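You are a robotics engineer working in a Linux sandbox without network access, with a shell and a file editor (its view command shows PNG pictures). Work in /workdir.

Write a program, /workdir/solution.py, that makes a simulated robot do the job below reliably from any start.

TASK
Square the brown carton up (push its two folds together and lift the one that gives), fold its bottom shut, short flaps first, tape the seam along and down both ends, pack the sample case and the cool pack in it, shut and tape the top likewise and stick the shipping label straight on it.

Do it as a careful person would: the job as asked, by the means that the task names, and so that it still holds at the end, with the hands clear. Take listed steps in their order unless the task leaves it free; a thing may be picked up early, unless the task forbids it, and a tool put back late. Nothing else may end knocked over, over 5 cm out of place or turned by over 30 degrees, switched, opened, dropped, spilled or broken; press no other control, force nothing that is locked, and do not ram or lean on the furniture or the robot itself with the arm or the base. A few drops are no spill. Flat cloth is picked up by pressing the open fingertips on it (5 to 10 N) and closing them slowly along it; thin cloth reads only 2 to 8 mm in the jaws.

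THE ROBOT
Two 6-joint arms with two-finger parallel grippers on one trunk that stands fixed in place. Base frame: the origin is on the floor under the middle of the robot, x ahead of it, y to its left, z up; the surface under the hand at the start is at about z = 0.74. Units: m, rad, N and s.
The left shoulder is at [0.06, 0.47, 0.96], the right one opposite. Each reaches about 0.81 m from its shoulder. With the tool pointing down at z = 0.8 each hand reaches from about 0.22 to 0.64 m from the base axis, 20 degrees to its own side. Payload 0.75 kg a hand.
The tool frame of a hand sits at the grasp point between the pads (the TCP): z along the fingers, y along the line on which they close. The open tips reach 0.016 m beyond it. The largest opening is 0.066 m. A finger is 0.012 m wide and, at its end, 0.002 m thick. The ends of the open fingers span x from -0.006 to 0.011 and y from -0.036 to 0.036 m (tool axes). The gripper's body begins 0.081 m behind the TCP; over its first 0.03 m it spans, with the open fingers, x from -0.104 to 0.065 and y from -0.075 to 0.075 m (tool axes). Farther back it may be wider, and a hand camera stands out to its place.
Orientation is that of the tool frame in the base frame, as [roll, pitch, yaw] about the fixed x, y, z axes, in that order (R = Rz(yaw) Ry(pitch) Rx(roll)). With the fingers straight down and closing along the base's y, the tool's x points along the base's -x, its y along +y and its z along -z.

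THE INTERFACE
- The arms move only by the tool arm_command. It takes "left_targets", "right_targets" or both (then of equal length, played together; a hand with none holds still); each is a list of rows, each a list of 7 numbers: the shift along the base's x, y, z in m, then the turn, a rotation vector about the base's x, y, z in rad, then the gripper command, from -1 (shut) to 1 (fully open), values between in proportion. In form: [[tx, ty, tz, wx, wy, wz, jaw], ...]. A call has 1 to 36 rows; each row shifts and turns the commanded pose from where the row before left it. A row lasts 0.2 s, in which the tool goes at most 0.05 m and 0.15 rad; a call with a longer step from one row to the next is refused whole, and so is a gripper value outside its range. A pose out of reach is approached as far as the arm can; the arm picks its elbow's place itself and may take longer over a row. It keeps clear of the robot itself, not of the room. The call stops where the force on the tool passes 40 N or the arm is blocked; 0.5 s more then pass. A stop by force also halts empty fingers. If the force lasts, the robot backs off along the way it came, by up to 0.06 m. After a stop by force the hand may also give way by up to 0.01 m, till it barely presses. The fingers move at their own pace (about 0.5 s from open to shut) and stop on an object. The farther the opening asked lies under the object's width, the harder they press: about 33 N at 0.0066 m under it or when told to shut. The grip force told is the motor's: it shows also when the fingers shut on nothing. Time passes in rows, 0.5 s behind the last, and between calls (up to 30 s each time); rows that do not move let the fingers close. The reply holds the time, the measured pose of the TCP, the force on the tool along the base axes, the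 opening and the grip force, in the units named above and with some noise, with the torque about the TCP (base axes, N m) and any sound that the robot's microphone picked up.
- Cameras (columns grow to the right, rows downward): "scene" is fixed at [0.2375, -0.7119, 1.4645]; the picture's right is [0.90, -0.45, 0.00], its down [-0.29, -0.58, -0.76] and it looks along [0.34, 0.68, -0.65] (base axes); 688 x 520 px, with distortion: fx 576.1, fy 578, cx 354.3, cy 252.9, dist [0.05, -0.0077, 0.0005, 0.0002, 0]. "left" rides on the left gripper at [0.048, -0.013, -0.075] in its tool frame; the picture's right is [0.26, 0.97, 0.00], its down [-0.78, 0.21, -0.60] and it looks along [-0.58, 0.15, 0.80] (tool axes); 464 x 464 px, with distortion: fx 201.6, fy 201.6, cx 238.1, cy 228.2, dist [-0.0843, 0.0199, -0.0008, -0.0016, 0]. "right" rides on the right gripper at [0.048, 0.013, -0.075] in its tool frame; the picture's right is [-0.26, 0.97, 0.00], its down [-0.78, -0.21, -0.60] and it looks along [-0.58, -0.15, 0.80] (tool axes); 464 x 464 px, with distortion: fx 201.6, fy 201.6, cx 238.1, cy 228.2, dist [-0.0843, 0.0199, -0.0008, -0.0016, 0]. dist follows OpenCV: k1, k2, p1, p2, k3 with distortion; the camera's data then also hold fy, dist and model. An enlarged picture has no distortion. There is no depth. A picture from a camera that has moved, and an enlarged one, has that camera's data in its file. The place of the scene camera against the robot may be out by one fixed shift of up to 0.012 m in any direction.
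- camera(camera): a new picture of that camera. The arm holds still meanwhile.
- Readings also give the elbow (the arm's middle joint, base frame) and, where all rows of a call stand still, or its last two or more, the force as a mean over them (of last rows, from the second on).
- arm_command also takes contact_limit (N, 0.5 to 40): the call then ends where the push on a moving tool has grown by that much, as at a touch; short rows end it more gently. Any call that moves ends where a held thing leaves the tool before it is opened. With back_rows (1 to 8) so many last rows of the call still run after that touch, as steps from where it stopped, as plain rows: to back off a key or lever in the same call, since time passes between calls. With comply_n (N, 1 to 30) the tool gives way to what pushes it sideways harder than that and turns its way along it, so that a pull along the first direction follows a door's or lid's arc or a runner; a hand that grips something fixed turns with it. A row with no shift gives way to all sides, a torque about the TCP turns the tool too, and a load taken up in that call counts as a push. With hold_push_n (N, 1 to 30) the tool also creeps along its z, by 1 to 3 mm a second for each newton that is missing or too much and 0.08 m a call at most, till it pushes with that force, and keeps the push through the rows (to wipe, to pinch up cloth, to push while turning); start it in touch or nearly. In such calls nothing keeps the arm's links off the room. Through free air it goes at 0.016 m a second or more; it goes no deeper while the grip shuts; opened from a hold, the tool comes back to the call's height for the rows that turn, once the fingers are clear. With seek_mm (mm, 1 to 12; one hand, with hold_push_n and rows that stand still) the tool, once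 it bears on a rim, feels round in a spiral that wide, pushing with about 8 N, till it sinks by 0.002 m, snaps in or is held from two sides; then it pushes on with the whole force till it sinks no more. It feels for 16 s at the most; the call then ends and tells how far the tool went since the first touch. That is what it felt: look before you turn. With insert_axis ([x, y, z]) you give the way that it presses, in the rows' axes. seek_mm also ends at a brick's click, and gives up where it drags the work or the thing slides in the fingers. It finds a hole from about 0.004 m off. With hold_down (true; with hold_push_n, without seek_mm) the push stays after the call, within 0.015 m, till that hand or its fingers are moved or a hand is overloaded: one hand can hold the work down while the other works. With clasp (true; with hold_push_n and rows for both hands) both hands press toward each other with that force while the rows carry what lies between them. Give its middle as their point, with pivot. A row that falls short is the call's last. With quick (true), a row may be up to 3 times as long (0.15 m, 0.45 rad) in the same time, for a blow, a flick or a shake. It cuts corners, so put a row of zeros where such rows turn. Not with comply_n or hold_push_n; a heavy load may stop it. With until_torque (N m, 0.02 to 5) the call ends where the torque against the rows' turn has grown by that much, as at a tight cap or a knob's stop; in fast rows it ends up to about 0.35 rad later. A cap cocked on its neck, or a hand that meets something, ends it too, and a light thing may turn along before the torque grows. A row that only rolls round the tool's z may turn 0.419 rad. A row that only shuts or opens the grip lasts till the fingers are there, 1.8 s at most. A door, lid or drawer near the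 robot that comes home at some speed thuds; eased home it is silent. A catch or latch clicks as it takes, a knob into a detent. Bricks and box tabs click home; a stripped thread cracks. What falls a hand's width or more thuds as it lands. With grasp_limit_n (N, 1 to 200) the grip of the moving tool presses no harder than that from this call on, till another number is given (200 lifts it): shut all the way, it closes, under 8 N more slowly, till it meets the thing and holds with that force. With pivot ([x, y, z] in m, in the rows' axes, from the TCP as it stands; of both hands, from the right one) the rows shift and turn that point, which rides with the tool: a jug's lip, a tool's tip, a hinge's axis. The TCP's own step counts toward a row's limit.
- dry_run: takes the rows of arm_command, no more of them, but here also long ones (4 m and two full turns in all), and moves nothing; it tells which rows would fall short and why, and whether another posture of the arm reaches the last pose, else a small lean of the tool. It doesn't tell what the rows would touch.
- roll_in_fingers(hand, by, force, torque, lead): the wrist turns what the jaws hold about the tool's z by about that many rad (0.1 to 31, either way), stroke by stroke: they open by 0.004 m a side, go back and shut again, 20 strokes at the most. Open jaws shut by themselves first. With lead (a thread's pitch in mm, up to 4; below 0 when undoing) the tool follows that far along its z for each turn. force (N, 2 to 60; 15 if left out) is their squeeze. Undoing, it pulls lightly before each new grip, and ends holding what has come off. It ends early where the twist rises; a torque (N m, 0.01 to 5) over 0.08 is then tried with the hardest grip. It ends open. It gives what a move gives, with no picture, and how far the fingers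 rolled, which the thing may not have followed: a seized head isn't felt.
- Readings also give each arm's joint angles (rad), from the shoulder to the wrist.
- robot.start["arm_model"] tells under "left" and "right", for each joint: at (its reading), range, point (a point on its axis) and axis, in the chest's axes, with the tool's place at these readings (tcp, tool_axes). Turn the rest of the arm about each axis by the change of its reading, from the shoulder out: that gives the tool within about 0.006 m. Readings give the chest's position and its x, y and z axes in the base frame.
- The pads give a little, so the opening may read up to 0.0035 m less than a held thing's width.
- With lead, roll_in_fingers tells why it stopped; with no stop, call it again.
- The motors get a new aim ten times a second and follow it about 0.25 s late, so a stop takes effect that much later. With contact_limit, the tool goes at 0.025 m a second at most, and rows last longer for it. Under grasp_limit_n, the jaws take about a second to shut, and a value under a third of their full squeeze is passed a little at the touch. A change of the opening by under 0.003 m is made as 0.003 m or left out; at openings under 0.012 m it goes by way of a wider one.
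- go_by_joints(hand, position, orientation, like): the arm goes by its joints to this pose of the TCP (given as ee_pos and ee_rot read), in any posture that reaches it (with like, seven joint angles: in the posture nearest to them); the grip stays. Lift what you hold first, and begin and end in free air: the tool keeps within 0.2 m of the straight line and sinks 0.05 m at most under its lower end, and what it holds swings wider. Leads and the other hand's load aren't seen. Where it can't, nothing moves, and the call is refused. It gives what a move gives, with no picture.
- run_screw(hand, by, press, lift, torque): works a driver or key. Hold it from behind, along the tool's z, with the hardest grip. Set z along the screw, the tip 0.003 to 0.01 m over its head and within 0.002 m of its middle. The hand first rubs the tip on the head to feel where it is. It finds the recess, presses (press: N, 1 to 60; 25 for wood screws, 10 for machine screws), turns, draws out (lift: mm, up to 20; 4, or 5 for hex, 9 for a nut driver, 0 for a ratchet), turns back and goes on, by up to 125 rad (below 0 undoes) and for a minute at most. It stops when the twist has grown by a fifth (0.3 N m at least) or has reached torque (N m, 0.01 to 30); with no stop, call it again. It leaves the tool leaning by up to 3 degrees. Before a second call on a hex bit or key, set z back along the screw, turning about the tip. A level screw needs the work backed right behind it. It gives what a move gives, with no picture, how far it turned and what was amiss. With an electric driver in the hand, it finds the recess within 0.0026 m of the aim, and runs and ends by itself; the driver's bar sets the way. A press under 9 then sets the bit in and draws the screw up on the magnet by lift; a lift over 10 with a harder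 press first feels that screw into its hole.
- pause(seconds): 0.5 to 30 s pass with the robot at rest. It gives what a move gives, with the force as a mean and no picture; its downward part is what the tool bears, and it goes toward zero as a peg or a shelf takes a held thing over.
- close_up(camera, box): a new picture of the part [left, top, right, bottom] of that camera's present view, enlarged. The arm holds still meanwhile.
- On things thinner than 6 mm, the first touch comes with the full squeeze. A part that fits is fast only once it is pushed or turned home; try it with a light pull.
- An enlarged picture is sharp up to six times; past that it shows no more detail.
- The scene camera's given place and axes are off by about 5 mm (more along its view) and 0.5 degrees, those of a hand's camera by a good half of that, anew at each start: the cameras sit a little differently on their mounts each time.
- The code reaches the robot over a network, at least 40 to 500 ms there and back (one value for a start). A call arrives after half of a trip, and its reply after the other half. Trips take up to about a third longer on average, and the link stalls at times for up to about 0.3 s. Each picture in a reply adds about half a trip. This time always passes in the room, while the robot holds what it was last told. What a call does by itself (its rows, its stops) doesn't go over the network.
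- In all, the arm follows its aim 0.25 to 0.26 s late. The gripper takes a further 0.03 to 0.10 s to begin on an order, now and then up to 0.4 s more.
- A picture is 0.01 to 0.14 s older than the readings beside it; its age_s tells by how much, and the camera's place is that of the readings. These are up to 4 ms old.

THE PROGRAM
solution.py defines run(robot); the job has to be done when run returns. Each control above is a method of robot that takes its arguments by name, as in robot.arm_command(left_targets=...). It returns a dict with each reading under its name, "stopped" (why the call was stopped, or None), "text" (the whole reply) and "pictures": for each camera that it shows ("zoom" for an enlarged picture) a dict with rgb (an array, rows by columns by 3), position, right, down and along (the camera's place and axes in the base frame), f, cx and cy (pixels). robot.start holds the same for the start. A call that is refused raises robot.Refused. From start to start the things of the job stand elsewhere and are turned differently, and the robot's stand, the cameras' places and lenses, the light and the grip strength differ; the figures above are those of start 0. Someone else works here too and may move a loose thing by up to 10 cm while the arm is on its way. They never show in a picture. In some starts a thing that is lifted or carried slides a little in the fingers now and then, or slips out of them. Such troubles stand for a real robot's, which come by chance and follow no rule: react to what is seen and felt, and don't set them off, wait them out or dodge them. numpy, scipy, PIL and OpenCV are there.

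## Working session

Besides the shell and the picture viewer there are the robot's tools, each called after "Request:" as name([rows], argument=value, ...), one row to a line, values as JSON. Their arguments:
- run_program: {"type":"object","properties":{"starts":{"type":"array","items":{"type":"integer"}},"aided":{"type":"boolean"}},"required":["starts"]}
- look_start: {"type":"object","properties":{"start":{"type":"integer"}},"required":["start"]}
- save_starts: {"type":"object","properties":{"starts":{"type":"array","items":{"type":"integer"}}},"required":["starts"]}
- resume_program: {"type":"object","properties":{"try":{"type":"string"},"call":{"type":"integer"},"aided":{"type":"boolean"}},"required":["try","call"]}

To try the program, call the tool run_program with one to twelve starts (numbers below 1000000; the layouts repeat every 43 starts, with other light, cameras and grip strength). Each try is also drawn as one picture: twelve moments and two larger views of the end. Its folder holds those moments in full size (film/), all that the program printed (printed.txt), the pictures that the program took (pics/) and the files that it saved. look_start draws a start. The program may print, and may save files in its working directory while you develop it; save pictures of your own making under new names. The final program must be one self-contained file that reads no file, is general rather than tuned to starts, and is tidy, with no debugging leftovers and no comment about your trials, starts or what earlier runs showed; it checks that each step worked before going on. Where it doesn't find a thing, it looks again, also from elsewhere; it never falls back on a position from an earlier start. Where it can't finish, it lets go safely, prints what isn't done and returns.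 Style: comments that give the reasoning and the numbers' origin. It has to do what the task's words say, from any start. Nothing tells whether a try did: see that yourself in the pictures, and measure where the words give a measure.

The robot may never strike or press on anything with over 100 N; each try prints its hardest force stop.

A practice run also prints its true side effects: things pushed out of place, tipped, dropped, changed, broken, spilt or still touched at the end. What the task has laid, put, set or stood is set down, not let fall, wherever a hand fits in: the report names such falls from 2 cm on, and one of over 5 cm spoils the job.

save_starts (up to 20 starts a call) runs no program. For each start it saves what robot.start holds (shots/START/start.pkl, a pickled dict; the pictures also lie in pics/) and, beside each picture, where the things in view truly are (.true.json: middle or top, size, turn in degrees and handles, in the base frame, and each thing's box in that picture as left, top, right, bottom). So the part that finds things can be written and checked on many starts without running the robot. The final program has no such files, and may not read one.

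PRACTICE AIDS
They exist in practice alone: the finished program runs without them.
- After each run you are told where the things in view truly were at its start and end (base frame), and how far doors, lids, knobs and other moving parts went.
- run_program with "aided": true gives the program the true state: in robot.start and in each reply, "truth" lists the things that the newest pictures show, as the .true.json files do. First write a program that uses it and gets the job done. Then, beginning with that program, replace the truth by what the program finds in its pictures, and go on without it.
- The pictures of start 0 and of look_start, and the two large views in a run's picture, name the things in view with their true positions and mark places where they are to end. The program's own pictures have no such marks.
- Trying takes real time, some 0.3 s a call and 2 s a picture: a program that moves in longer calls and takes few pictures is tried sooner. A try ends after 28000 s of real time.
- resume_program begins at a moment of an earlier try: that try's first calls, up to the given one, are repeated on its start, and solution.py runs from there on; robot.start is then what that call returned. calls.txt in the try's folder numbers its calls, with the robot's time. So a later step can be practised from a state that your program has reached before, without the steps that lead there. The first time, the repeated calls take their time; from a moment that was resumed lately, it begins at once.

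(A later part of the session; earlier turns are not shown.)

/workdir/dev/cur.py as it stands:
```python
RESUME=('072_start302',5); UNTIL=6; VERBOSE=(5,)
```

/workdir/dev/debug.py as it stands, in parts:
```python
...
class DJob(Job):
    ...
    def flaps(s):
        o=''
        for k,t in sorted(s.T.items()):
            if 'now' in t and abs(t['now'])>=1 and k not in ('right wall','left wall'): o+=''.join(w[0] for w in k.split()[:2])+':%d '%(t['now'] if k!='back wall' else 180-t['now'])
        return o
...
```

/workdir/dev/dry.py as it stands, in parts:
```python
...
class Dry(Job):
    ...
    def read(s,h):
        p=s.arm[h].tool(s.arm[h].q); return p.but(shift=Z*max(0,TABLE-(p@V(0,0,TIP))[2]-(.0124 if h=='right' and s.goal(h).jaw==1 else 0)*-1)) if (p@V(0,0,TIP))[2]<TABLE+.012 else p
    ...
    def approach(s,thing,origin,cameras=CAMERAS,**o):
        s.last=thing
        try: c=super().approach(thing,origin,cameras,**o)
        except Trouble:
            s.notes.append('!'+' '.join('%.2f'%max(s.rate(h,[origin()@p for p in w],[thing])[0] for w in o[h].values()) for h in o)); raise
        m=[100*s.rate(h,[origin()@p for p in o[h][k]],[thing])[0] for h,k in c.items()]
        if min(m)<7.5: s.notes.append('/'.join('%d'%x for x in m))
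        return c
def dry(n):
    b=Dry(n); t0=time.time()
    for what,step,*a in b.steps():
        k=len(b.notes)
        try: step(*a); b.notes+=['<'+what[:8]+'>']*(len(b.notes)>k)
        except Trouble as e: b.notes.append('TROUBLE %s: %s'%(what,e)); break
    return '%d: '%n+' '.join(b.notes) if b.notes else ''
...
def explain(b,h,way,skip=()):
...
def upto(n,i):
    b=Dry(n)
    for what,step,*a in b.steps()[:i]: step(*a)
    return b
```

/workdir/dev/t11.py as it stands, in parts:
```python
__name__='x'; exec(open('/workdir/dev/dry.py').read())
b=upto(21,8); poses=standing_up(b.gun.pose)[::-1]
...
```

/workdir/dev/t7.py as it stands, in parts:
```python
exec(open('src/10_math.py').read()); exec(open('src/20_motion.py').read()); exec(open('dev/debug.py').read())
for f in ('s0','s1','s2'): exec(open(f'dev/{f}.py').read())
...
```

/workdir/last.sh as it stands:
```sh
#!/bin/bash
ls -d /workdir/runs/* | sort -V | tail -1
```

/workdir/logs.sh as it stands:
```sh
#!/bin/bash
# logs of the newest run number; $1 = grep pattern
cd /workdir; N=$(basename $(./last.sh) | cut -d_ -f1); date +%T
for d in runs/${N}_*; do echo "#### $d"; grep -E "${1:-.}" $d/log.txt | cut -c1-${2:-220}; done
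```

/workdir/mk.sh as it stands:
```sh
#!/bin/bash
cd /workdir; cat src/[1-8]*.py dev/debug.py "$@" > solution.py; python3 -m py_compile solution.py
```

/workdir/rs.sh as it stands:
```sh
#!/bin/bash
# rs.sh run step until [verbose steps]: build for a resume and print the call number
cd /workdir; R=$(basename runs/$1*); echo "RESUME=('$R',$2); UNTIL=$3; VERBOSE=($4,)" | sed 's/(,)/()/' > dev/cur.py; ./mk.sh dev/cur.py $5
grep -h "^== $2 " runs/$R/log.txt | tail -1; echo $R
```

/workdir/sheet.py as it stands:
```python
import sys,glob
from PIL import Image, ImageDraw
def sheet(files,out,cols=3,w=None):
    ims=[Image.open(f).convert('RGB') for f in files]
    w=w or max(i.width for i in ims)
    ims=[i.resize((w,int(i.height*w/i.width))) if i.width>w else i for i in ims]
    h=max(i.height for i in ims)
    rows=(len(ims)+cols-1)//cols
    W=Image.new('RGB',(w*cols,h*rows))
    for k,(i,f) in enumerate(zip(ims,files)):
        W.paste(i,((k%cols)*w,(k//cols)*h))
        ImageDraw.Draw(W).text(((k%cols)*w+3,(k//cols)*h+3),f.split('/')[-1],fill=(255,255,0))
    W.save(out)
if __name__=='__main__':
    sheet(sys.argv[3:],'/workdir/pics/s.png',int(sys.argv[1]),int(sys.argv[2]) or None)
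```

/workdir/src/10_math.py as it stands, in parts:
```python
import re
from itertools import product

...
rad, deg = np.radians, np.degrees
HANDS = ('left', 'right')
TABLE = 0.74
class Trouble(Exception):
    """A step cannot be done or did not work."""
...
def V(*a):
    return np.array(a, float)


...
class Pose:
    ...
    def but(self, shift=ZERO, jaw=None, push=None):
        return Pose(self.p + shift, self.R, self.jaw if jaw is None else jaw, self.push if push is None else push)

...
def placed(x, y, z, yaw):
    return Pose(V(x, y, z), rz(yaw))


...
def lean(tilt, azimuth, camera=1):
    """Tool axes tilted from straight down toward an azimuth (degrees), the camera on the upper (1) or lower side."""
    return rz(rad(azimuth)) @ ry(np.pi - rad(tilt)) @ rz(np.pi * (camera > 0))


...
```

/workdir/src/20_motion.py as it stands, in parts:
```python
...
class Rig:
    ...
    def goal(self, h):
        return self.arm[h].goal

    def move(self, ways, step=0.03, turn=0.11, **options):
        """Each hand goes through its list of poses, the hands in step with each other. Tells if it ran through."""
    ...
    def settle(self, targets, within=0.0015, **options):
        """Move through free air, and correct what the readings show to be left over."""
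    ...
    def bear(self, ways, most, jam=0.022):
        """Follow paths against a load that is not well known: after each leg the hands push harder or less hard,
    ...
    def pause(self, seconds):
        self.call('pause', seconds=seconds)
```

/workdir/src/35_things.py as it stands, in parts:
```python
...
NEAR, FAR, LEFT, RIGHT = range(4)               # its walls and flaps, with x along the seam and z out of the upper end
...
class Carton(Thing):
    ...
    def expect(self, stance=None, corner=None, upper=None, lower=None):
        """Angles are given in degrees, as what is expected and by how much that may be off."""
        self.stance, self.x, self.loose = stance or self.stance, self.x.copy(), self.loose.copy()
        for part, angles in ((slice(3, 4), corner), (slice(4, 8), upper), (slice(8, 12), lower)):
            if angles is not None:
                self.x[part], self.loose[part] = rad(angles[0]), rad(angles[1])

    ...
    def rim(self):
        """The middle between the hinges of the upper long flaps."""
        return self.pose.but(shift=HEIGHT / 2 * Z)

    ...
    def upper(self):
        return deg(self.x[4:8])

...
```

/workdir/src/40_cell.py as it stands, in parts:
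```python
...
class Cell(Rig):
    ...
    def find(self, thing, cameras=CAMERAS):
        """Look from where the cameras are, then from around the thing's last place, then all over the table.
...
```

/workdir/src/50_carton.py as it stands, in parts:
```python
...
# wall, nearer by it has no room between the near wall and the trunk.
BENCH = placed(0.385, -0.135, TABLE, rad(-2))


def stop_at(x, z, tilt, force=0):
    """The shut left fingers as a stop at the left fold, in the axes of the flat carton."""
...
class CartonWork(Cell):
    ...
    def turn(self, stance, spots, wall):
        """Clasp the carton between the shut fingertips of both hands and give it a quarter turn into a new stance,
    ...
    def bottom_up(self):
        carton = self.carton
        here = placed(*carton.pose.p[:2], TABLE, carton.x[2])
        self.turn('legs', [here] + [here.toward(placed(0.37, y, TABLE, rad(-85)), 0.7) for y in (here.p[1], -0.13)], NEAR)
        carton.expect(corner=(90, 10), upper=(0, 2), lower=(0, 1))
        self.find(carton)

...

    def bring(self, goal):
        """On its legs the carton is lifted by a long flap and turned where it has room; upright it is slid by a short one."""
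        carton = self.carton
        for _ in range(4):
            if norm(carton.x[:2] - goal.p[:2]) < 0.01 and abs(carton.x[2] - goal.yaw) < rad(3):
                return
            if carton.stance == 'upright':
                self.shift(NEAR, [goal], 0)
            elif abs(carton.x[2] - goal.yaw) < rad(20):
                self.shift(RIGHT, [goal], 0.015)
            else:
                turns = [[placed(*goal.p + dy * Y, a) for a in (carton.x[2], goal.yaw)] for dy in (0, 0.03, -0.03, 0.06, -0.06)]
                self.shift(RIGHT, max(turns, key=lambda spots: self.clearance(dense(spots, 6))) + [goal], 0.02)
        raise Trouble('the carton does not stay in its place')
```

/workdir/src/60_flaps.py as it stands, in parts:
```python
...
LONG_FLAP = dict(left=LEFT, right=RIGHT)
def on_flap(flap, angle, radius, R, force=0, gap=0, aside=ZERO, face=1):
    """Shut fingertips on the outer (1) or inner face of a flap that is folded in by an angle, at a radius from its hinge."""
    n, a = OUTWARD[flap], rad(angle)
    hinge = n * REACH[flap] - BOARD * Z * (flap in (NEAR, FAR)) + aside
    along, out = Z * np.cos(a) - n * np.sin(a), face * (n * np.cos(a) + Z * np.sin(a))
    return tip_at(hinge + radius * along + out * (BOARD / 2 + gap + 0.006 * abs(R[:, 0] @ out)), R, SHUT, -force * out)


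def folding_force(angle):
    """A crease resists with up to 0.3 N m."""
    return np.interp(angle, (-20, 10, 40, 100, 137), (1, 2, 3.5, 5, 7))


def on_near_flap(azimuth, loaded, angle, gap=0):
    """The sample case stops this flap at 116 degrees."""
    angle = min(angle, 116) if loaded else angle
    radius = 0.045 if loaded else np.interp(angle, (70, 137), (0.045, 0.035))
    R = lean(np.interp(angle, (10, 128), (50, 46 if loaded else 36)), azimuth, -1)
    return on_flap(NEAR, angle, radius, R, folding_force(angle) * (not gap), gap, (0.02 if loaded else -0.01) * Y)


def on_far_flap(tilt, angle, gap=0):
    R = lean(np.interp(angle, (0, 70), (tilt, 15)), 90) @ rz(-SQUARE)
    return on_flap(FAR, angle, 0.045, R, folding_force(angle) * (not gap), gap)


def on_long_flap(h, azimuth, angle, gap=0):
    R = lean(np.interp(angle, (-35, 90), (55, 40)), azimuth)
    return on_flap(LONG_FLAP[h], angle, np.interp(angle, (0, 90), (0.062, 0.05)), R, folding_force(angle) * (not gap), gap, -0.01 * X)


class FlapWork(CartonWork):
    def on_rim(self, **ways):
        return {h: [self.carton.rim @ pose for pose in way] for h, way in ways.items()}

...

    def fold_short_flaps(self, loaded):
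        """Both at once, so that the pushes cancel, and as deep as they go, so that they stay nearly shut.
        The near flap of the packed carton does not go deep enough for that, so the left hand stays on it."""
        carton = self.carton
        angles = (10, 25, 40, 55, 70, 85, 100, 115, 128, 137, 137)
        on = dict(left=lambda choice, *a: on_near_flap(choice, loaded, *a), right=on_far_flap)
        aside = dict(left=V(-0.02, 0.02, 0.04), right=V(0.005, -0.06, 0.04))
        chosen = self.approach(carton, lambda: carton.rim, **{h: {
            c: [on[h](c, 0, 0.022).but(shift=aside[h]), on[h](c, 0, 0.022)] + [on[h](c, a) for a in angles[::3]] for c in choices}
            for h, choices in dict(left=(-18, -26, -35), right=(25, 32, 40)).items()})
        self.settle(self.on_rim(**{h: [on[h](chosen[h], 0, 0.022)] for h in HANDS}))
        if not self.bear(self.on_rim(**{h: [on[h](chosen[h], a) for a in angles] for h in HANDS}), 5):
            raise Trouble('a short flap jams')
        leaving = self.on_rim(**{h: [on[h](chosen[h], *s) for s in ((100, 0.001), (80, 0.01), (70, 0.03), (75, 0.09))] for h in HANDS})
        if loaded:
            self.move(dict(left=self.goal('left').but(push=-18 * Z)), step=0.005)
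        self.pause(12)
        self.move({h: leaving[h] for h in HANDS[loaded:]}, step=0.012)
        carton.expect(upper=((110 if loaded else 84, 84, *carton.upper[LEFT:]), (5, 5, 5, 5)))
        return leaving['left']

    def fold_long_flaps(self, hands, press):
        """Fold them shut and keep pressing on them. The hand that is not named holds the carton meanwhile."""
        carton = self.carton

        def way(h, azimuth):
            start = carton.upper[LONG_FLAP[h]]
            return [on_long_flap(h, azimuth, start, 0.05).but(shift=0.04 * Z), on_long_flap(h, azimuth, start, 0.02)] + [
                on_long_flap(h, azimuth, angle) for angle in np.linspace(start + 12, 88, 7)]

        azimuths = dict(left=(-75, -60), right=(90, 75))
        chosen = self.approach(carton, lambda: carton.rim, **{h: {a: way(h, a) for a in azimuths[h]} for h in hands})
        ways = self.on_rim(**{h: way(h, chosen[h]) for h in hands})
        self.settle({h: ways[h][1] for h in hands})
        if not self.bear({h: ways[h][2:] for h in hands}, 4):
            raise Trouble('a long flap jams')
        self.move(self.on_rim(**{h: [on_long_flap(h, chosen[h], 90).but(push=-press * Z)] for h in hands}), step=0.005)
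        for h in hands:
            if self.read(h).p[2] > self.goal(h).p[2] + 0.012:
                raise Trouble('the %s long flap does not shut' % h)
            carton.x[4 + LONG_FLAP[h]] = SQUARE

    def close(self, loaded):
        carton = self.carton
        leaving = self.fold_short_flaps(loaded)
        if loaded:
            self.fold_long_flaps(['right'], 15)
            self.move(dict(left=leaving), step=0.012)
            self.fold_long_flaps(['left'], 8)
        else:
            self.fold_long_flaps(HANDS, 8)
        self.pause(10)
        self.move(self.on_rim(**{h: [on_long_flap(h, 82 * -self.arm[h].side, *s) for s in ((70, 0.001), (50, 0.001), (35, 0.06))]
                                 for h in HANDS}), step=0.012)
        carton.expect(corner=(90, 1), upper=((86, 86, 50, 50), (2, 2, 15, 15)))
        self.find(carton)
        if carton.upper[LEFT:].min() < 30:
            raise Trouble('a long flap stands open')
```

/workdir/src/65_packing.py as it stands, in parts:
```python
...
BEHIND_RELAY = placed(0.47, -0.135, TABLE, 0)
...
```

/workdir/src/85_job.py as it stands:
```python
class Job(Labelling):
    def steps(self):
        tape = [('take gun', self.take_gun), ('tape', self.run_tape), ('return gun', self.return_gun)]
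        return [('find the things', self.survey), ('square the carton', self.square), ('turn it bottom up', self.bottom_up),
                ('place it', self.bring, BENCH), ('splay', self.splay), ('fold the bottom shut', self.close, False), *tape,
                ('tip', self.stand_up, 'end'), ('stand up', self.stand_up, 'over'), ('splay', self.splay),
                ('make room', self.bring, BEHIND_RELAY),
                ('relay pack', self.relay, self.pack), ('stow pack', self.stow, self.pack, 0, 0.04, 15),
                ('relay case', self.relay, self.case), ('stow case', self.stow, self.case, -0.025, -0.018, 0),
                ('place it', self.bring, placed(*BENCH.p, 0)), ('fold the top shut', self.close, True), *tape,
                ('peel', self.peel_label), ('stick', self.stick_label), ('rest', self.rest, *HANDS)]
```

View /workdir/pics/s.png

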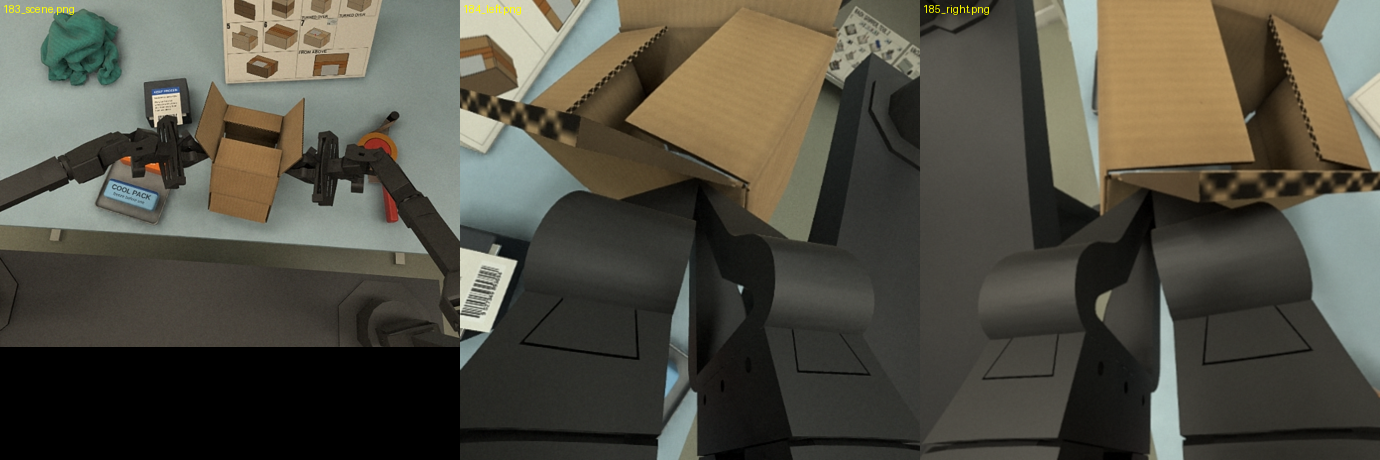

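```bash
cd /workdir
python3 - <<'E'
s=open('src/60_flaps.py').read()
old=s[s.index("def on_near_flap"):s.index("def on_far_flap")]
new='''def from_end(flap, tilt, angle, gap=0):
    """Near its hinge the finger takes a short flap all the way down while the gripper stays outside the long flaps."""
    R = lean(np.interp(angle, (60, 128), (48, tilt)), 180 * (flap == FAR), -1)
    return on_flap(flap, angle, np.interp(angle, (30, 90), (0.045, 0.033)), R, 1.2 * folding_force(angle) * (not gap), gap)


def on_near_flap(azimuth, angle, gap=0):
    """The sample case stops this flap at 116 degrees."""
    angle = min(angle, 116)
    return on_flap(NEAR, angle, 0.045, lean(48, azimuth, -1), folding_force(angle) * (not gap), gap, 0.02 * Y)


'''
s=s.replace(old,new)
old=s[s.index("    def fold_short_flaps"):s.index("    def fold_long_flaps")]
new='''    def fold_short_flaps(self, on, choices, aside):
        """Both at once, so that the pushes cancel, and as deep as they go, so that they stay nearly shut.
        Tells the ways off them."""
        carton = self.carton
        angles = (10, 25, 40, 55, 70, 85, 100, 115, 128, 138, 138)
        chosen = self.approach(carton, lambda: carton.rim, **{h: {
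            c: [on[h](c, 0, 0.022).but(shift=aside[h]), on[h](c, 0, 0.022)] + [on[h](c, a) for a in angles[::3]] for c in choices[h]}
            for h in HANDS})
        self.settle(self.on_rim(**{h: [on[h](chosen[h], 0, 0.022)] for h in HANDS}))
        if not self.bear(self.on_rim(**{h: [on[h](chosen[h], a) for a in angles] for h in HANDS}), 5):
            raise Trouble('a short flap jams')
        return self.on_rim(**{h: [on[h](chosen[h], *s) for s in ((100, 0.001), (80, 0.01), (70, 0.03), (75, 0.09))] for h in HANDS})

    def fold_bottom_ends(self):
        """The long flaps pass over a short one only if that stays within 8 degrees of shut."""
        carton = self.carton
        self.bring(ASKEW, 0.025, 15)
        leaving = self.fold_short_flaps(dict(left=partial(from_end, NEAR), right=partial(from_end, FAR)),
                                        dict(left=(28, 31), right=(28, 31)), dict(left=V(-0.02, 0, 0.04), right=V(0.02, 0, 0.04)))
        self.pause(15)
        self.move(leaving, step=0.012)
        carton.expect(corner=(90, 3), upper=((84, 84, 0, 0), (8, 8, 3, 3)))
        self.find(carton)
        if carton.upper[:LEFT].min() < 79:
            raise Trouble('a short flap stands open')

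'''
s=s.replace(old,new)
old=s[s.index("    def close(self"):]
new='''    def close_bottom(self):
        self.bring(BENCH)
        self.fold_long_flaps(HANDS, 8)
        self.leave_long_flaps()

    def close_top(self):
        """The near flap does not go deep enough to stay shut, so the left hand stays on it, and holds the carton by it."""
        carton = self.carton
        leaving = self.fold_short_flaps(dict(left=on_near_flap, right=on_far_flap), dict(left=(-18, -26, -35), right=(25, 32, 40)),
                                        dict(left=V(-0.02, 0.02, 0.04), right=V(0.005, -0.06, 0.04)))
        self.move(dict(left=self.goal('left').but(push=-18 * Z)), step=0.005)
        self.pause(15)
        self.move(dict(right=leaving['right']), step=0.012)
        carton.expect(upper=((110, 84, *carton.upper[LEFT:]), (5, 5, 5, 5)))
        self.fold_long_flaps(['right'], 15)
        self.move(dict(left=leaving['left']), step=0.012)
        self.fold_long_flaps(['left'], 8)
        self.leave_long_flaps()

    def leave_long_flaps(self):
        carton = self.carton
        self.pause(10)
        self.move(self.on_rim(**{h: [on_long_flap(h, 82 * -self.arm[h].side, *s) for s in ((70, 0.001), (50, 0.001), (35, 0.06))]
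                                 for h in HANDS}), step=0.012)
        carton.expect(corner=(90, 1), upper=((86, 86, 50, 50), (2, 2, 15, 15)))
        self.find(carton)
        if carton.upper[LEFT:].min() < 30:
            raise Trouble('a long flap stands open')
'''
s=s.replace(old,new)
open('src/60_flaps.py','w').write(s)
s=open('src/10_math.py').read()
s=s.replace("from itertools import product","from functools import partial\nfrom itertools import product")
open('src/10_math.py','w').write(s)
s=open('src/50_carton.py').read()
s=s.replace("""BENCH = placed(0.385, -0.135, TABLE, rad(-2))
""","""BENCH = placed(0.385, -0.135, TABLE, rad(-2))
# There, but turned so that each hand can come straight at one of its ends.
ASKEW = placed(0.375, -0.13, TABLE, rad(-75))
""")
s=s.replace("self.turn('legs', [here] + [here","self.turn('legs', [ASKEW, here] + [here")
s=s.replace("def bring(self, goal):","def bring(self, goal, within=0.01, degrees=3):")
s=s.replace("< 0.01 and abs(carton.x[2] - goal.yaw) < rad(3)","< within and abs(carton.x[2] - goal.yaw) < rad(degrees)")
open('src/50_carton.py','w').write(s)
s=open('src/85_job.py').read()
s=s.replace("('place it', self.bring, BENCH), ('splay', self.splay), ('fold the bottom shut', self.close, False), *tape,","('short flaps', self.fold_bottom_ends), ('long flaps', self.close_bottom), *tape,")
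s=s.replace("self.close, True)","self.close_top)")
open('src/85_job.py','w').write(s)
E
cat dev/dry.py
```

```text
"""planning check without physics: python3 dev/dry.py [layouts]"""
exec(open('/workdir/dev/lib.py').read())
import traceback
KNOWN={4:{'brown carton':dict(centre=[.477,-.159],yaw=-106),'red tape gun':dict(centre=[.538,-.477],yaw=-17)},10:{'brown carton':dict(centre=[.45,-.08],yaw=-100)},13:{'red tape gun':dict(centre=[.439,-.53],yaw=-22)},17:{'red tape gun':dict(centre=[.491,-.506],yaw=-14)}}
try: KNOWN.update(pickle.load(open('/workdir/dev/known.pkl','rb')))
except FileNotFoundError: pass
class Robot:
    class Refused(Exception): pass
    def __init__(s,st): s.start=st
class Dry(Job):
    def __init__(s,n):
        super().__init__(Robot(shot(n))); T={**truth(n),**KNOWN.get(n,{})}; c=T['brown carton']; s.notes=[]; s.calls=0; s.flips=0
        T.setdefault('red tape gun',dict(centre=[c['centre'][0]+.04,c['centre'][1]-.372],yaw=0))
        for th,k in ((s.carton,'brown carton'),(s.gun,'red tape gun'),(s.label,'shipping label'),(s.case,'sample case'),(s.pack,'cool pack')):
            th.x[:3]=*T[k]['centre'][:2],rad(T[k]['yaw']+90*(th is s.label)); th.seen=True
    def call(s,name,**k): s.calls+=1; s.flips+=name=='go_by_joints'; return dict(stopped=None,text='')
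    def joints(s,h): return s.arm[h].q if s.arm[h].q is not None else super().joints(h)
    def read(s,h):
        p=s.arm[h].tool(s.arm[h].q); return p.but(shift=Z*max(0,TABLE-(p@V(0,0,TIP))[2]-(.0124 if h=='right' and s.goal(h).jaw==1 else 0)*-1)) if (p@V(0,0,TIP))[2]<TABLE+.012 else p
    def width(s,h): return .022 if getattr(s,'last',None) is s.gun else .051
    def heard(s,x): return True
    def view(s,name): s.calls+=1; return s
    def measure(s,*a,**k): return True
    def measure_held(s,*a,**k): return True
    def taped(s,*a,**k): return True
    def survey(s):
        s.rest(*HANDS); s.furnish()
    def travel(s,h,pose,q=None):
        if q is not None and getattr(s,'rated',.25)<.1 and sys._getframe(1).f_code.co_name!='approach': s.notes.append('(%d)'%(100*s.rated))
        super().travel(h,pose,q)
    def rate(s,*a):
        r=super().rate(*a); s.rated=r[0]; return r
    def swing(s,h,qs,jaw):
        a=s.arm[h]
        if a.held and a.held[0] is s.gun:
            t=max(abs(np.cross(a.tool(q).R@a.load[1],Z)@a.tool(q).R[:,1]) for q in qs)
            if t>.032: s.notes.append('TQ%d'%(1e3*t))
        return super().swing(h,qs,jaw)
    def drag(s,spot): super().drag(spot)
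    def approach(s,thing,origin,cameras=CAMERAS,**o):
        s.last=thing
        try: c=super().approach(thing,origin,cameras,**o)
        except Trouble:
            s.notes.append('!'+' '.join('%.2f'%max(s.rate(h,[origin()@p for p in w],[thing])[0] for w in o[h].values()) for h in o)); raise
        m=[100*s.rate(h,[origin()@p for p in o[h][k]],[thing])[0] for h,k in c.items()]
        if min(m)<7.5: s.notes.append('/'.join('%d'%x for x in m))
        return c
def dry(n):
    b=Dry(n); t0=time.time()
    for what,step,*a in b.steps():
        k=len(b.notes)
        try: step(*a); b.notes+=['<'+what[:8]+'>']*(len(b.notes)>k)
        except Trouble as e: b.notes.append('TROUBLE %s: %s'%(what,e)); break
    return '%d: '%n+' '.join(b.notes) if b.notes else ''
if __name__=='__main__':
    from multiprocessing import Pool
    with Pool(2) as P:
        for l in P.imap(dry,[int(a) for a in sys.argv[1:]] or range(43)): l and print(l,flush=True)
def explain(b,h,way,skip=()):
    m,q=Job.rate(b,h,way,skip); arm=b.arm[h]; print('rate %.2f'%m)
    for p in way:
        q=arm.solve(p,q); P,r=b.cloud(h,q,-1 if p.jaw is None else p.jaw,False); names=['table','trunk','back','tray'][:len(b.fixtures)]; boxes=list(b.fixtures)
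        for t in b.things:
            for x in t.bounds(): boxes.append(x); names.append(t.name)
        g=[]
        for K,half in boxes:
            d=np.abs((P-K.p)@K.R)-half; d=np.linalg.norm(np.maximum(d,0),axis=1)+np.minimum(d.max(1),0)-r; g.append((d.min(),d.argmin()))
        print(np.round(p.p,3),np.round(q,2),[(names[k],int(1e3*g[k][0]),int(g[k][1])) for k in np.argsort([x[0] for x in g])[:2]])
def upto(n,i):
    b=Dry(n)
    for what,step,*a in b.steps()[:i]: step(*a)
    return b
```

```bash
cd /workdir && time OMP_NUM_THREADS=1 python3 dev/dry.py 2>&1 | cut -c1-200
```

```text
5: !-0.05 0.25 TROUBLE splay: the left hand has no room to get at the carton
10: TQ70 <tape>
14: 4/3 <square t> 15/6 <turn it >
15: 5/23 <stand up>
20: 5/23 <square t>
21: 6/15 <square t> 3/23 <stand up> 1 <relay ca>
22: 9/4 <square t> !-0.05 0.25 TROUBLE splay: the left hand has no room to get at the carton
24: 12/7 <square t>
26: !-0.05 0.25 TROUBLE splay: the left hand has no room to get at the carton
29: 6/11 <square t> 5/23 <stand up>
34: !-0.05 0.25 TROUBLE splay: the left hand has no room to get at the carton
35: !-0.05 0.25 TROUBLE splay: the left hand has no room to get at the carton
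39: 12/7 <square t> !-0.05 0.25 TROUBLE splay: the left hand has no room to get at the carton
40: 12/7 <square t>
41: 12/7 <square t> !-0.05 0.25 TROUBLE splay: the left hand has no room to get at the carton
42: 12/7 <square t>
real	2m56.136s
user	5m44.825s
sys	0m0.590s
```

```bash
cd /workdir && cat > /tmp/x.py <<'E'
import sys
src=open('/workdir/dev/dry.py').read().replace("if __name__=='__main__':","if 0:")
exec(src)
b=upto(22,10); print([w[0] for w in b.steps()][:12], b.carton.x[:3], b.carton.stance)
def inside(h, R, angle, radius, force=0, gap=0):
    return on_flap(LONG_FLAP[h], -angle, radius, R, force, gap, -0.045 * X, face=-1)
for c in [(36, -65),(26,-65),(32,-90)]:
    R=lean(*c)
    way=[b.carton.rim@inside('left', R, *s) for s in ((0, 0.12, 0, 0.022), (0, 0.06, 0, 0.022), (30, 0.058, 2),(68, 0.055, 3), (25, 0.14))]
    explain(b,'left',way,[b.carton])
E
OMP_NUM_THREADS=1 python3 /tmp/x.py
```

```text
['find the things', 'square the carton', 'turn it bottom up', 'short flaps', 'long flaps', 'take gun', 'tape', 'return gun', 'tip', 'stand up', 'splay', 'make room'] [ 0.39 -0.19  0.  ] upright
rate -0.17
[ 0.341 -0.135  0.976] [ 1.14  0.76  0.81  3.14 -0.95  0.  ] [('carton', 77, 26), ('trunk', 193, 13)]
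[ 0.341 -0.135  0.916] [ 1.14  0.79  0.96  3.14 -0.77  0.  ] [('carton', 17, 26), ('trunk', 143, 13)]
[ 0.341 -0.085  0.91 ] [ 1.09  0.61  1.3   3.18 -0.6  -0.07] [('carton', 37, 27), ('sample case', 133, 3)]
[ 0.341 -0.059  0.883] [ 1.07  0.58  1.46  3.22 -0.48 -0.13] [('carton', 48, 27), ('sample case', 104, 3)]
[ 0.341 -0.055  0.986] [ 1.07  0.45  1.32  3.2  -0.75 -0.1 ] [('carton', 115, 26), ('sample case', 199, 3)]
rate -0.60
[ 0.342 -0.138  0.977] [ 1.14  1.05  0.2  -0.    1.44 -3.14] [('carton', 80, 26), ('trunk', 212, 13)]
[ 0.342 -0.138  0.917] [ 1.14  0.99  0.51 -0.    1.19 -3.14] [('carton', 23, 26), ('trunk', 164, 13)]
[ 0.342 -0.087  0.911] [ 1.1   0.72  1.04  0.02  0.93 -3.19] [('carton', 34, 27), ('sample case', 155, 3)]
[ 0.342 -0.061  0.883] [ 1.07  0.66  1.25  0.04  0.78 -3.22] [('carton', 41, 27), ('sample case', 124, 3)]
[ 0.342 -0.057  0.987] [ 1.07  0.56  1.06  0.03  1.07 -3.22] [('carton', 116, 27), ('sample case', 222, 3)]
rate -0.50
[ 0.345 -0.136  0.976] [1.05 1.01 0.3  0.27 1.34 2.63] [('carton', 79, 22), ('sample case', 211, 3)]
[ 0.345 -0.136  0.916] [1.05 0.93 0.66 0.3  1.07 2.54] [('carton', 20, 26), ('sample case', 158, 3)]
[ 0.345 -0.085  0.91 ] [1.01 0.71 1.1  0.38 0.89 2.4 ] [('carton', 41, 23), ('sample case', 131, 3)]
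[ 0.345 -0.059  0.883] [0.98 0.66 1.28 0.44 0.77 2.3 ] [('carton', 54, 23), ('sample case', 99, 3)]
[ 0.345 -0.055  0.987] [0.97 0.55 1.11 0.36 1.03 2.43] [('carton', 121, 23), ('sample case', 202, 3)]
```

```bash
cd /workdir && python3 - <<'E'
s=open('src/85_job.py').read()
s=s.replace("""('splay', self.splay),
                ('make room', self.bring, BEHIND_RELAY),""","""('make room', self.bring, BEHIND_RELAY),
                ('splay', self.splay),""")
open('src/85_job.py','w').write(s)
E
OMP_NUM_THREADS=1 python3 dev/dry.py 0 5 22 26 2>&1 | cut -c1-200; ./rs.sh 071_start302 2 8 3,4,6
```

```text
22: 9/4 <square t>
== 2 turn it bottom up (call 61, t 108, real 117)
071_start302
```

Request:
resume_program(try="071_start302", call=61, aided=true)

```text
start 302: the program ran to its end; ended at 410 s after 143 calls; force stops 0; side effects: none; picture: runs/074_start302/film.png
truly, at the start (base frame, m): brown carton middle [0.386, -0.147, 0.742], turned -78.0 degrees; sample case middle [0.446, 0.139, 0.771], turned -103.0 degrees; brown carton inside top [0.342, -0.156, 0.816], turned -78.0 degrees; cool pack middle [0.344, 0.163, 0.761], turned -103.0 degrees; shipping label middle [0.586, 0.09, 0.815], turned -79.0 degrees; cold goods tray middle [0.395, 0.151, 0.748], turned -103.0 degrees; brown carton back wall middle [0.416, -0.288, 0.751], turned to 178.0 degrees (shut 90.0, open 0.0); brown carton back bottom flap middle [0.331, -0.307, 0.751], turned to 0.0 degrees (shut 90.0, open 0.0); brown carton front bottom flap middle [0.3, -0.165, 0.742], turned to 0.0 degrees (shut 90.0, open 0.0); brown carton left wall middle [0.379, -0.115, 0.748], turned to 2.0 degrees (shut 90.0, open 0.0); brown carton left bottom flap middle [0.297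, -0.132, 0.748], turned to 0.0 degrees (shut 90.0, open 0.0); brown carton left top flap middle [0.46, -0.097, 0.748], turned to 0.0 degrees (shut 90.0, open 0.0); brown carton back top flap middle [0.502, -0.27, 0.751], turned to 0.0 degrees (shut 90.0, open 0.0); brown carton front top flap middle [0.471, -0.128, 0.742], turned to 0.0 degrees (shut 90.0, open 0.0); label feeder middle [0.612, 0.095, 0.777], turned -79.0 degrees; red tape gun middle [0.47, -0.502, 0.769], turned 4.0 degrees
truly, at the end (base frame, m): brown carton middle [0.377, -0.208, 0.864], turned -6.0 degrees; sample case middle [0.446, 0.139, 0.771], turned -103.0 degrees; brown carton inside top [0.386, -0.134, 0.909], turned -6.0 degrees; cool pack middle [0.344, 0.163, 0.761], turned -103.0 degrees; shipping label middle [0.586, 0.09, 0.815], turned -79.0 degrees; red tape gun middle [0.469, -0.505, 0.769], turned 4.0 degrees; brown carton back bottom flap middle [0.392, -0.097, 0.914], turned to 90.3 degrees (shut 90.0, open 0.0); brown carton back wall middle [0.396, -0.061, 0.864], turned to 90.8 degrees (shut 90.0, open 0.0); brown carton right bottom flap middle [0.456, -0.142, 0.911], turned to 90.0 degrees (shut 90.0, open 0.0); brown carton left bottom flap middle [0.317, -0.127, 0.911], turned to 90.0 degrees (shut 90.0, open 0.0); brown carton front bottom flap middle [0.381, -0.171, 0.914], turned to 90.3 degrees (shut 90.0, open 0.0); brown carton right wall middle [0.493, -0.146, 0.864], turned to 89.2 degrees (shut 90.0, open 0.0); brown carton left wall middle [0.28, -0.122, 0.864], turned to 89.2 degrees (shut 90.0, open 0.0); cold goods tray middle [0.395, 0.151, 0.748], turned -103.0 degrees; brown carton right top flap middle [0.493, -0.146, 0.78], turned to -0.0 degrees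 (shut 90.0, open 0.0); brown carton left top flap middle [0.28, -0.122, 0.78], turned to 0.0 degrees (shut 90.0, open 0.0)
truly, parts that move: brown carton back wall turns from 90 (shut) to 0 (open) degrees: 178 at the start, 46.3 to 178 on the way, 90.8 at the end; brown carton back bottom flap turns from 90 (shut) to 0 (open) degrees: 0 at the start, -3.4 to 90.3 on the way, 90.3 at the end; brown carton front bottom flap turns from 90 (shut) to 0 (open) degrees: 0 at the start, -3 to 90.3 on the way, 90.3 at the end; brown carton left wall turns from 90 (shut) to 0 (open) degrees: 2 at the start, 2 to 133.7 on the way, 89.2 at the end; brown carton left bottom flap turns from 90 (shut) to 0 (open) degrees: 0 at the start, 0 to 133.5 on the way, 90 at the end; brown carton left top flap turns from 90 (shut) to 0 (open) degrees: 0 at the start, 0 to 0 on the way, 0 at the end; brown carton back top flap turns from 90 (shut) to 0 (open) degrees: 0 at the start, -1 to 1.2 on the way, 0.5 at the end; brown carton front top flap turns from 90 (shut) to 0 (open) degrees: 0 at the start, -0.3 to 2.9 on the way, 1.1 at the end
```

```bash
cd /workdir && ./logs.sh . 190 | sed 's/ w0//g' | grep -v "^  \[\(9[0-9]\|10[0-2]\)\] mv"; python3 sheet.py 3 460 $(ls runs/074*/pics/*.png | tail -9)
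```

```text
11:20:18
#### runs/074_start302
== 2 turn it bottom up (call 61, t 108, real 0)
  [70] saw carton slr 0.75/181 [380 -211] -85 [89 0 0 0 0] e[3 2] -0.0 | bw:89 
  approach {'l': (0, 25), 'r': (0, 24)}
  [85] saw carton slr 0.95/253 [371 -130] -72 [78 0 0 0 0] e[2 0 -1] 0.1 | bw:77 
== 3 short flaps (call 85, t 160, real 33)
  [90] saw carton slr 0.95/244 [371 -128] -72 [78 1 0 1 -1] e[3 2 -1] 0.1 | bw:77 
  approach {'l': (28, 24), 'r': (28, 25)}
  [103] mv |l[345 -47 915] e[0 -1 10] F[1 -3 16] |r[400 -213 907] e[2 -2 2] F[0 5 12] C[296 -149 864] y-75 t90 bb:-1 bw:89 ft:1 lb:130 rb:142 
  [104] mv |l[345 -46 915] e[0 -1 10] F[2 -5 16] |r[400 -212 908] e[2 -1 2] F[0 7 13] C[296 -149 864] y-75 t90 bb:-1 bw:89 ft:1 lb:131 rb:142 
  [106] mv |l[336 -25 1022] e[-2 1 -1] F[0 -2 -4] |r[405 -232 1024] e[1 -1 1] F[0 0 -3] C[296 -149 864] y-75 t90 bb:-1 bw:89 ft:1 lb:81 rb:86 
  [109] saw carton slr 0.91/243 [371 -130] -76 [90 82 85 0 -2] e[3 1 -1] -0.3 | bb:-1 bw:89 ft:1 lb:81 rb:86 
== 4 long flaps (call 109, t 207, real 74)
  [114] saw carton slr 0.89/248 [371 -131] -76 [90 82 85 0 -1] e[3 0 -1] -0.2 | bb:-1 bw:89 ft:1 lb:81 rb:86 
  approach {'r': ((0, 1), 25)}
  [115] mv |r[300 -148 952] e[0 1 -2] F[1 1 2] w35 C[296 -149 864] y-75 t90 bb:-1 bw:89 ft:1 lb:81 rb:86 
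  [116] mv |r[300 -149 952] e[0 0 -2] F[5 6 0] w35 C[296 -149 864] y-75 t90 bb:-1 bw:89 ft:1 lb:81 rb:86 
  [117] mv |r[299 -151 954] e[0 -1 0] F[2 3 0] w35 C[296 -149 864] y-75 t90 bb:-1 bw:89 ft:1 lb:81 rb:86 
  [118] mv |r[298 -151 955] e[-1 -2 1] F[4 5 0] w3 C[294 -149 864] y-76 t90 bb:-1 bw:89 ft:1 lb:81 rb:86 
  [119] mv |r[382 -212 974] e[0 -2 0] F[-4 -2 -1] w3 C[376 -216 884] y-2 t93 bb:-1 bw:89 fb:-2 ft:1 lb:81 rb:86 
  [120] mv |r[384 -211 955] e[2 -2 1] F[1 0 3] w3 C[378 -213 865] y-2 t90 bb:-1 bw:89 ft:1 lb:81 rb:86 
  [121] mv |r[384 -210 954] e[2 -1 0] F[4 3 9] w3 C[378 -211 864] y-2 t90 bb:-1 bw:89 lb:81 rb:86 
  [122] mv |r[383 -211 954] e[0 -1 0] F[0 -1 3] w3 C[377 -211 864] y-2 t90 bb:-1 bw:89 lb:81 rb:86 
  [123] mv |r[378 -209 951] e[-4 0 -3] F[0 0 1] w35 C[376 -211 864] y-2 t90 bb:-1 bw:89 lb:81 rb:86 
  [124] mv |r[378 -209 1034] e[-5 0 0] F[0 0 -3] w35 C[376 -211 864] y-2 t90 bb:-1 bw:89 lb:81 rb:86 
  [127] saw carton slr 0.95/229 [383 -135] -2 [89 82 85 -1 -1] e[3 1 -1] 0.0 | bb:-1 bw:89 lb:81 rb:86 
  [133] saw carton slr 0.95/287 [384 -135] -2 [89 82 85 -1 0] e[3 1 -1] 0.0 | bb:-1 bw:89 lb:81 rb:86 
  approach {'l': (-75, 25), 'r': (90, 25)}
  [134] mv |l[375 -21 986] e[0 1 0] F[-3 5 0] |r[368 -248 986] e[-1 -1 0] F[0 0 2] C[376 -211 864] y-2 t90 bb:-1 bw:89 lb:81 rb:86 
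  [135] mv |r[371 -246 985] e[2 1 -1] F[-4 -1 -1] C[376 -211 864] y-2 t90 bb:-1 bw:89 lb:81 rb:86 
  [136] mv |r[369 -247 986] e[0 1 0] F[4 1 0] C[376 -211 864] y-2 t90 bb:-1 bw:89 lb:81 rb:86 
  [137] mv |l[378 -53 985] e[4 3 0] F[-4 9 0] |r[372 -217 986] e[2 -3 1] F[-5 -6 -1] C[381 -210 864] y-2 t90 bb:10 bw:88 fb:9 lb:81 rb:86 
  [138] mv |l[377 -66 982] e[4 4 2] F[-5 13 2] |r[374 -204 983] e[3 -4 3] F[-6 -10 5] C[382 -210 864] y-3 t90 bb:21 bw:89 fb:20 lb:81 rb:86 
  [139] mv |l[388 -70 980] e[15 11 8] F[-7 20 7] |r[384 -201 981] e[13 -13 9] F[-7 -17 12] C[391 -212 864] y-4 t90 bb:24 bw:89 fb:24 lb:82 rb:86 
  [140] mv |l[378 -88 969] e[5 2 6] F[-1 9 5] |r[373 -178 967] e[1 1 4] F[-3 -5 5] C[377 -212 864] y-7 t90 bb:43 bw:89 fb:48 lb:86 rb:86 
  [141] mv |l[376 -95 963] e[4 0 10] F[0 5 8] |r[374 -172 959] e[2 1 6] F[-1 -3 6] C[377 -212 864] y-7 t90 bb:52 bw:89 fb:57 lb:87 rb:87 
  [142] mv |l[374 -99 950] e[2 0 6] F[-1 4 6] |r[373 -168 948] e[1 2 4] F[0 -1 6] C[377 -212 864] y-7 t90 bb:67 bw:89 fb:71 lb:88 rb:88 
  [143] mv |l[373 -101 939] e[1 -1 6] F[-1 2 4] |r[372 -167 937] e[0 3 3] F[0 1 6] C[377 -212 864] y-7 t90 bb:81 bw:89 fb:83 lb:89 rb:89 
  [144] mv |l[372 -100 935] e[0 0 3] F[0 -1 6] |r[372 -167 934] e[-1 2 2] F[0 1 6] C[377 -212 864] y-7 t90 bb:85 bw:89 fb:86 lb:89 rb:89 
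  [146] mv |l[377 -30 1006] e[1 1 -2] F[5 -6 0] |r[365 -238 1009] e[-3 1 1] F[3 2 -1] C[377 -211 864] y-7 t90 bb:51 bw:89 fb:50 lb:87 rb:87 
  [149] saw carton slr 0.89/306 [390 -136] -7 [90 86 86 50 50] e[4 2 -1] 0.1 | bb:51 bw:89 fb:50 lb:87 rb:87 
== 5 take gun (call 149, t 280, real 133)
  [152] saw tape gun r 0.85/140 [473 -502] 4 e[3 0 0] 0.4
  approach {'r': (-15, 25)}
== 6 tape (call 157, t 305, real 149)
  [160] saw carton sl 0.94/245 [390 -136] -7 [89 86 86 50 49] e[4 2 -1] 0.2 | bb:51 bw:89 fb:50 lb:87 rb:87 
  approach {'l': (0, 17)}
  [161] mv |l[303 -119 983] e[0 1 -2] F[0 0 2] w66 C[377 -211 864] y-7 t90 bb:51 bw:89 fb:50 lb:87 rb:87 
  [162] mv |l[302 -120 981] e[-1 0 -4] F[-2 7 -1] w66 C[377 -211 864] y-7 t90 bb:51 bw:89 fb:50 lb:87 rb:87 
  [163] mv |l[303 -121 983] e[0 -1 -2] F[0 -2 0] w66 C[377 -211 864] y-7 t90 bb:51 bw:89 fb:50 lb:87 rb:87 
  [164] mv |l[302 -120 930] e[-1 0 -2] F[1 -4 18] w66 C[378 -206 864] y-7 t90 bb:90 bw:89 fb:90 lb:90 rb:90 
  [166] saw carton sl 0.97/221 [390 -131] -7 [89 90 90 90 90] e[3 1 -1] -0.1 | bb:90 bw:89 fb:90 lb:90 rb:90 
  [168] mv |r[590 -145 1043] e[3 -2 4] F[10 2 -6] w22 C[378 -206 864] y-7 t90 bb:90 bw:89 fb:90 lb:90 rb:90 
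  [169] mv |r[588 -144 1039] e[0 -1 0] F[8 3 -7] w22 C[378 -206 864] y-7 t90 bb:90 bw:89 fb:90 lb:90 rb:90 
  [171] mv |r[573 -147 1037] e[-1 -1 0] F[11 0 -6] w25 |l[314 -108 929] e[11 7 -2] F[1 -4 11] w66 C[378 -206 864] y-6 t90 bb:90 bw:89 fb:90 lb:90 rb:90 
  [172] mv |r[573 -147 1087] e[-1 -1 -1] F[5 0 -8] w26 C[374 -206 867] y-6 t90 bb:90 bw:89 fb:89 lb:90 rb:90 
  [173] mv |r[558 -145 1110] e[-1 -1 -2] F[7 1 -6] w22 |l[304 -111 930] e[0 4 -1] F[0 1 10] w66 C[377 -207 864] y-6 t90 bb:89 bw:89 fb:89 lb:89 rb:89 
  [175] mv |r[531 -158 1122] e[-1 1 0] F[9 2 -4] w22 C[377 -207 864] y-6 t90 bb:89 bw:89 fb:89 lb:89 rb:89 
  [176] mv |r[531 -159 1124] e[-2 0 1] F[4 1 -5] w22 C[377 -207 864] y-6 t90 bb:89 bw:89 fb:89 lb:89 rb:89 
  [177] mv |r[532 -159 1124] e[-1 0 2] F[-7 -3 -4] w22 C[377 -207 864] y-6 t90 bb:89 bw:89 fb:89 lb:89 rb:89 
  [178] mv |r[534 -160 1115] e[3 -1 -2] F[8 1 5] w22 C[377 -207 864] y-6 t90 bb:90 bw:89 fb:90 lb:90 rb:90 
  [179] mv |r[374 -144 1121] e[2 -3 0] F[5 1 6] w22 C[377 -207 864] y-6 t90 bb:90 bw:89 fb:90 lb:90 rb:90 
  [180] mv |l[322 25 1011] e[3 1 2] F[2 -7 -1] C[377 -207 864] y-6 t90 bb:90 bw:89 fb:90 lb:90 rb:90 
  [181] mv |r[201 -127 1087] e[2 -2 -10] F[3 4 -2] w22 C[377 -208 864] y-6 t90 bb:90 bw:89 fb:90 lb:90 rb:90 
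  [183] mv |l[408 -92 948] e[-3 -1 -1] F[-3 5 0] C[377 -208 864] y-6 t90 bb:90 bw:89 fb:90 lb:90 rb:90 
  [184] mv |l[414 -91 949] e[3 0 0] F[-6 6 0] C[377 -208 864] y-6 t90 bb:90 bw:89 fb:90 lb:90 rb:90 
  [185] mv |l[412 -91 948] e[0 0 -2] F[3 -4 0] C[377 -208 864] y-6 t90 bb:90 bw:89 fb:90 lb:90 rb:90 
  [186] mv |l[414 -91 934] e[2 0 3] F[-2 2 23] C[377 -208 864] y-6 t90 bb:90 bw:89 fb:90 lb:90 rb:90 
  [187] mv |r[192 -124 1087] e[2 -1 -9] F[4 3 -4] w22 C[377 -208 864] y-6 t90 bb:90 bw:89 fb:90 lb:90 rb:90 
  [188] mv |r[125 -117 1066] e[1 -1 -2] F[1 -1 -1] w22 C[377 -208 864] y-6 t90 bb:90 bw:89 fb:90 lb:90 rb:90 
  [190] mv |r[135 -118 1042] e[2 0 -2] F[-4 3 -4] w24 C[377 -208 864] y-6 t90 bb:90 bw:89 fb:90 ft:1 lb:90 rb:90 
  [191] mv |r[137 -119 991] e[4 -1 -1] F[-4 1 1] w25 C[377 -208 864] y-6 t90 bb:90 bw:89 fb:90 ft:1 lb:90 rb:90 
  [192] heard: snap
  [192] mv |r[167 -122 1020] e[0 -1 2] F[-3 0 -8] w25 C[377 -208 864] y-6 t90 bb:90 bw:89 fb:90 ft:1 lb:90 rb:90 
  [193] mv |r[192 -124 1201] e[1 -2 0] F[0 1 -7] w24 C[377 -208 864] y-6 t90 bb:90 bw:89 fb:90 ft:1 lb:90 rb:90 
  [194] mv |l[425 28 1028] e[0 0 -1] F[5 -5 0] C[377 -208 864] y-6 t90 bb:90 bw:89 fb:90 ft:1 lb:90 rb:90 
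== 7 return gun (call 194, t 390, real 243)
  [204] saw tape gun r 0.84/147 [471 -505] 4 e[2 0 0] 0.4
== 8 tip (call 204, t 409, real 258)
```

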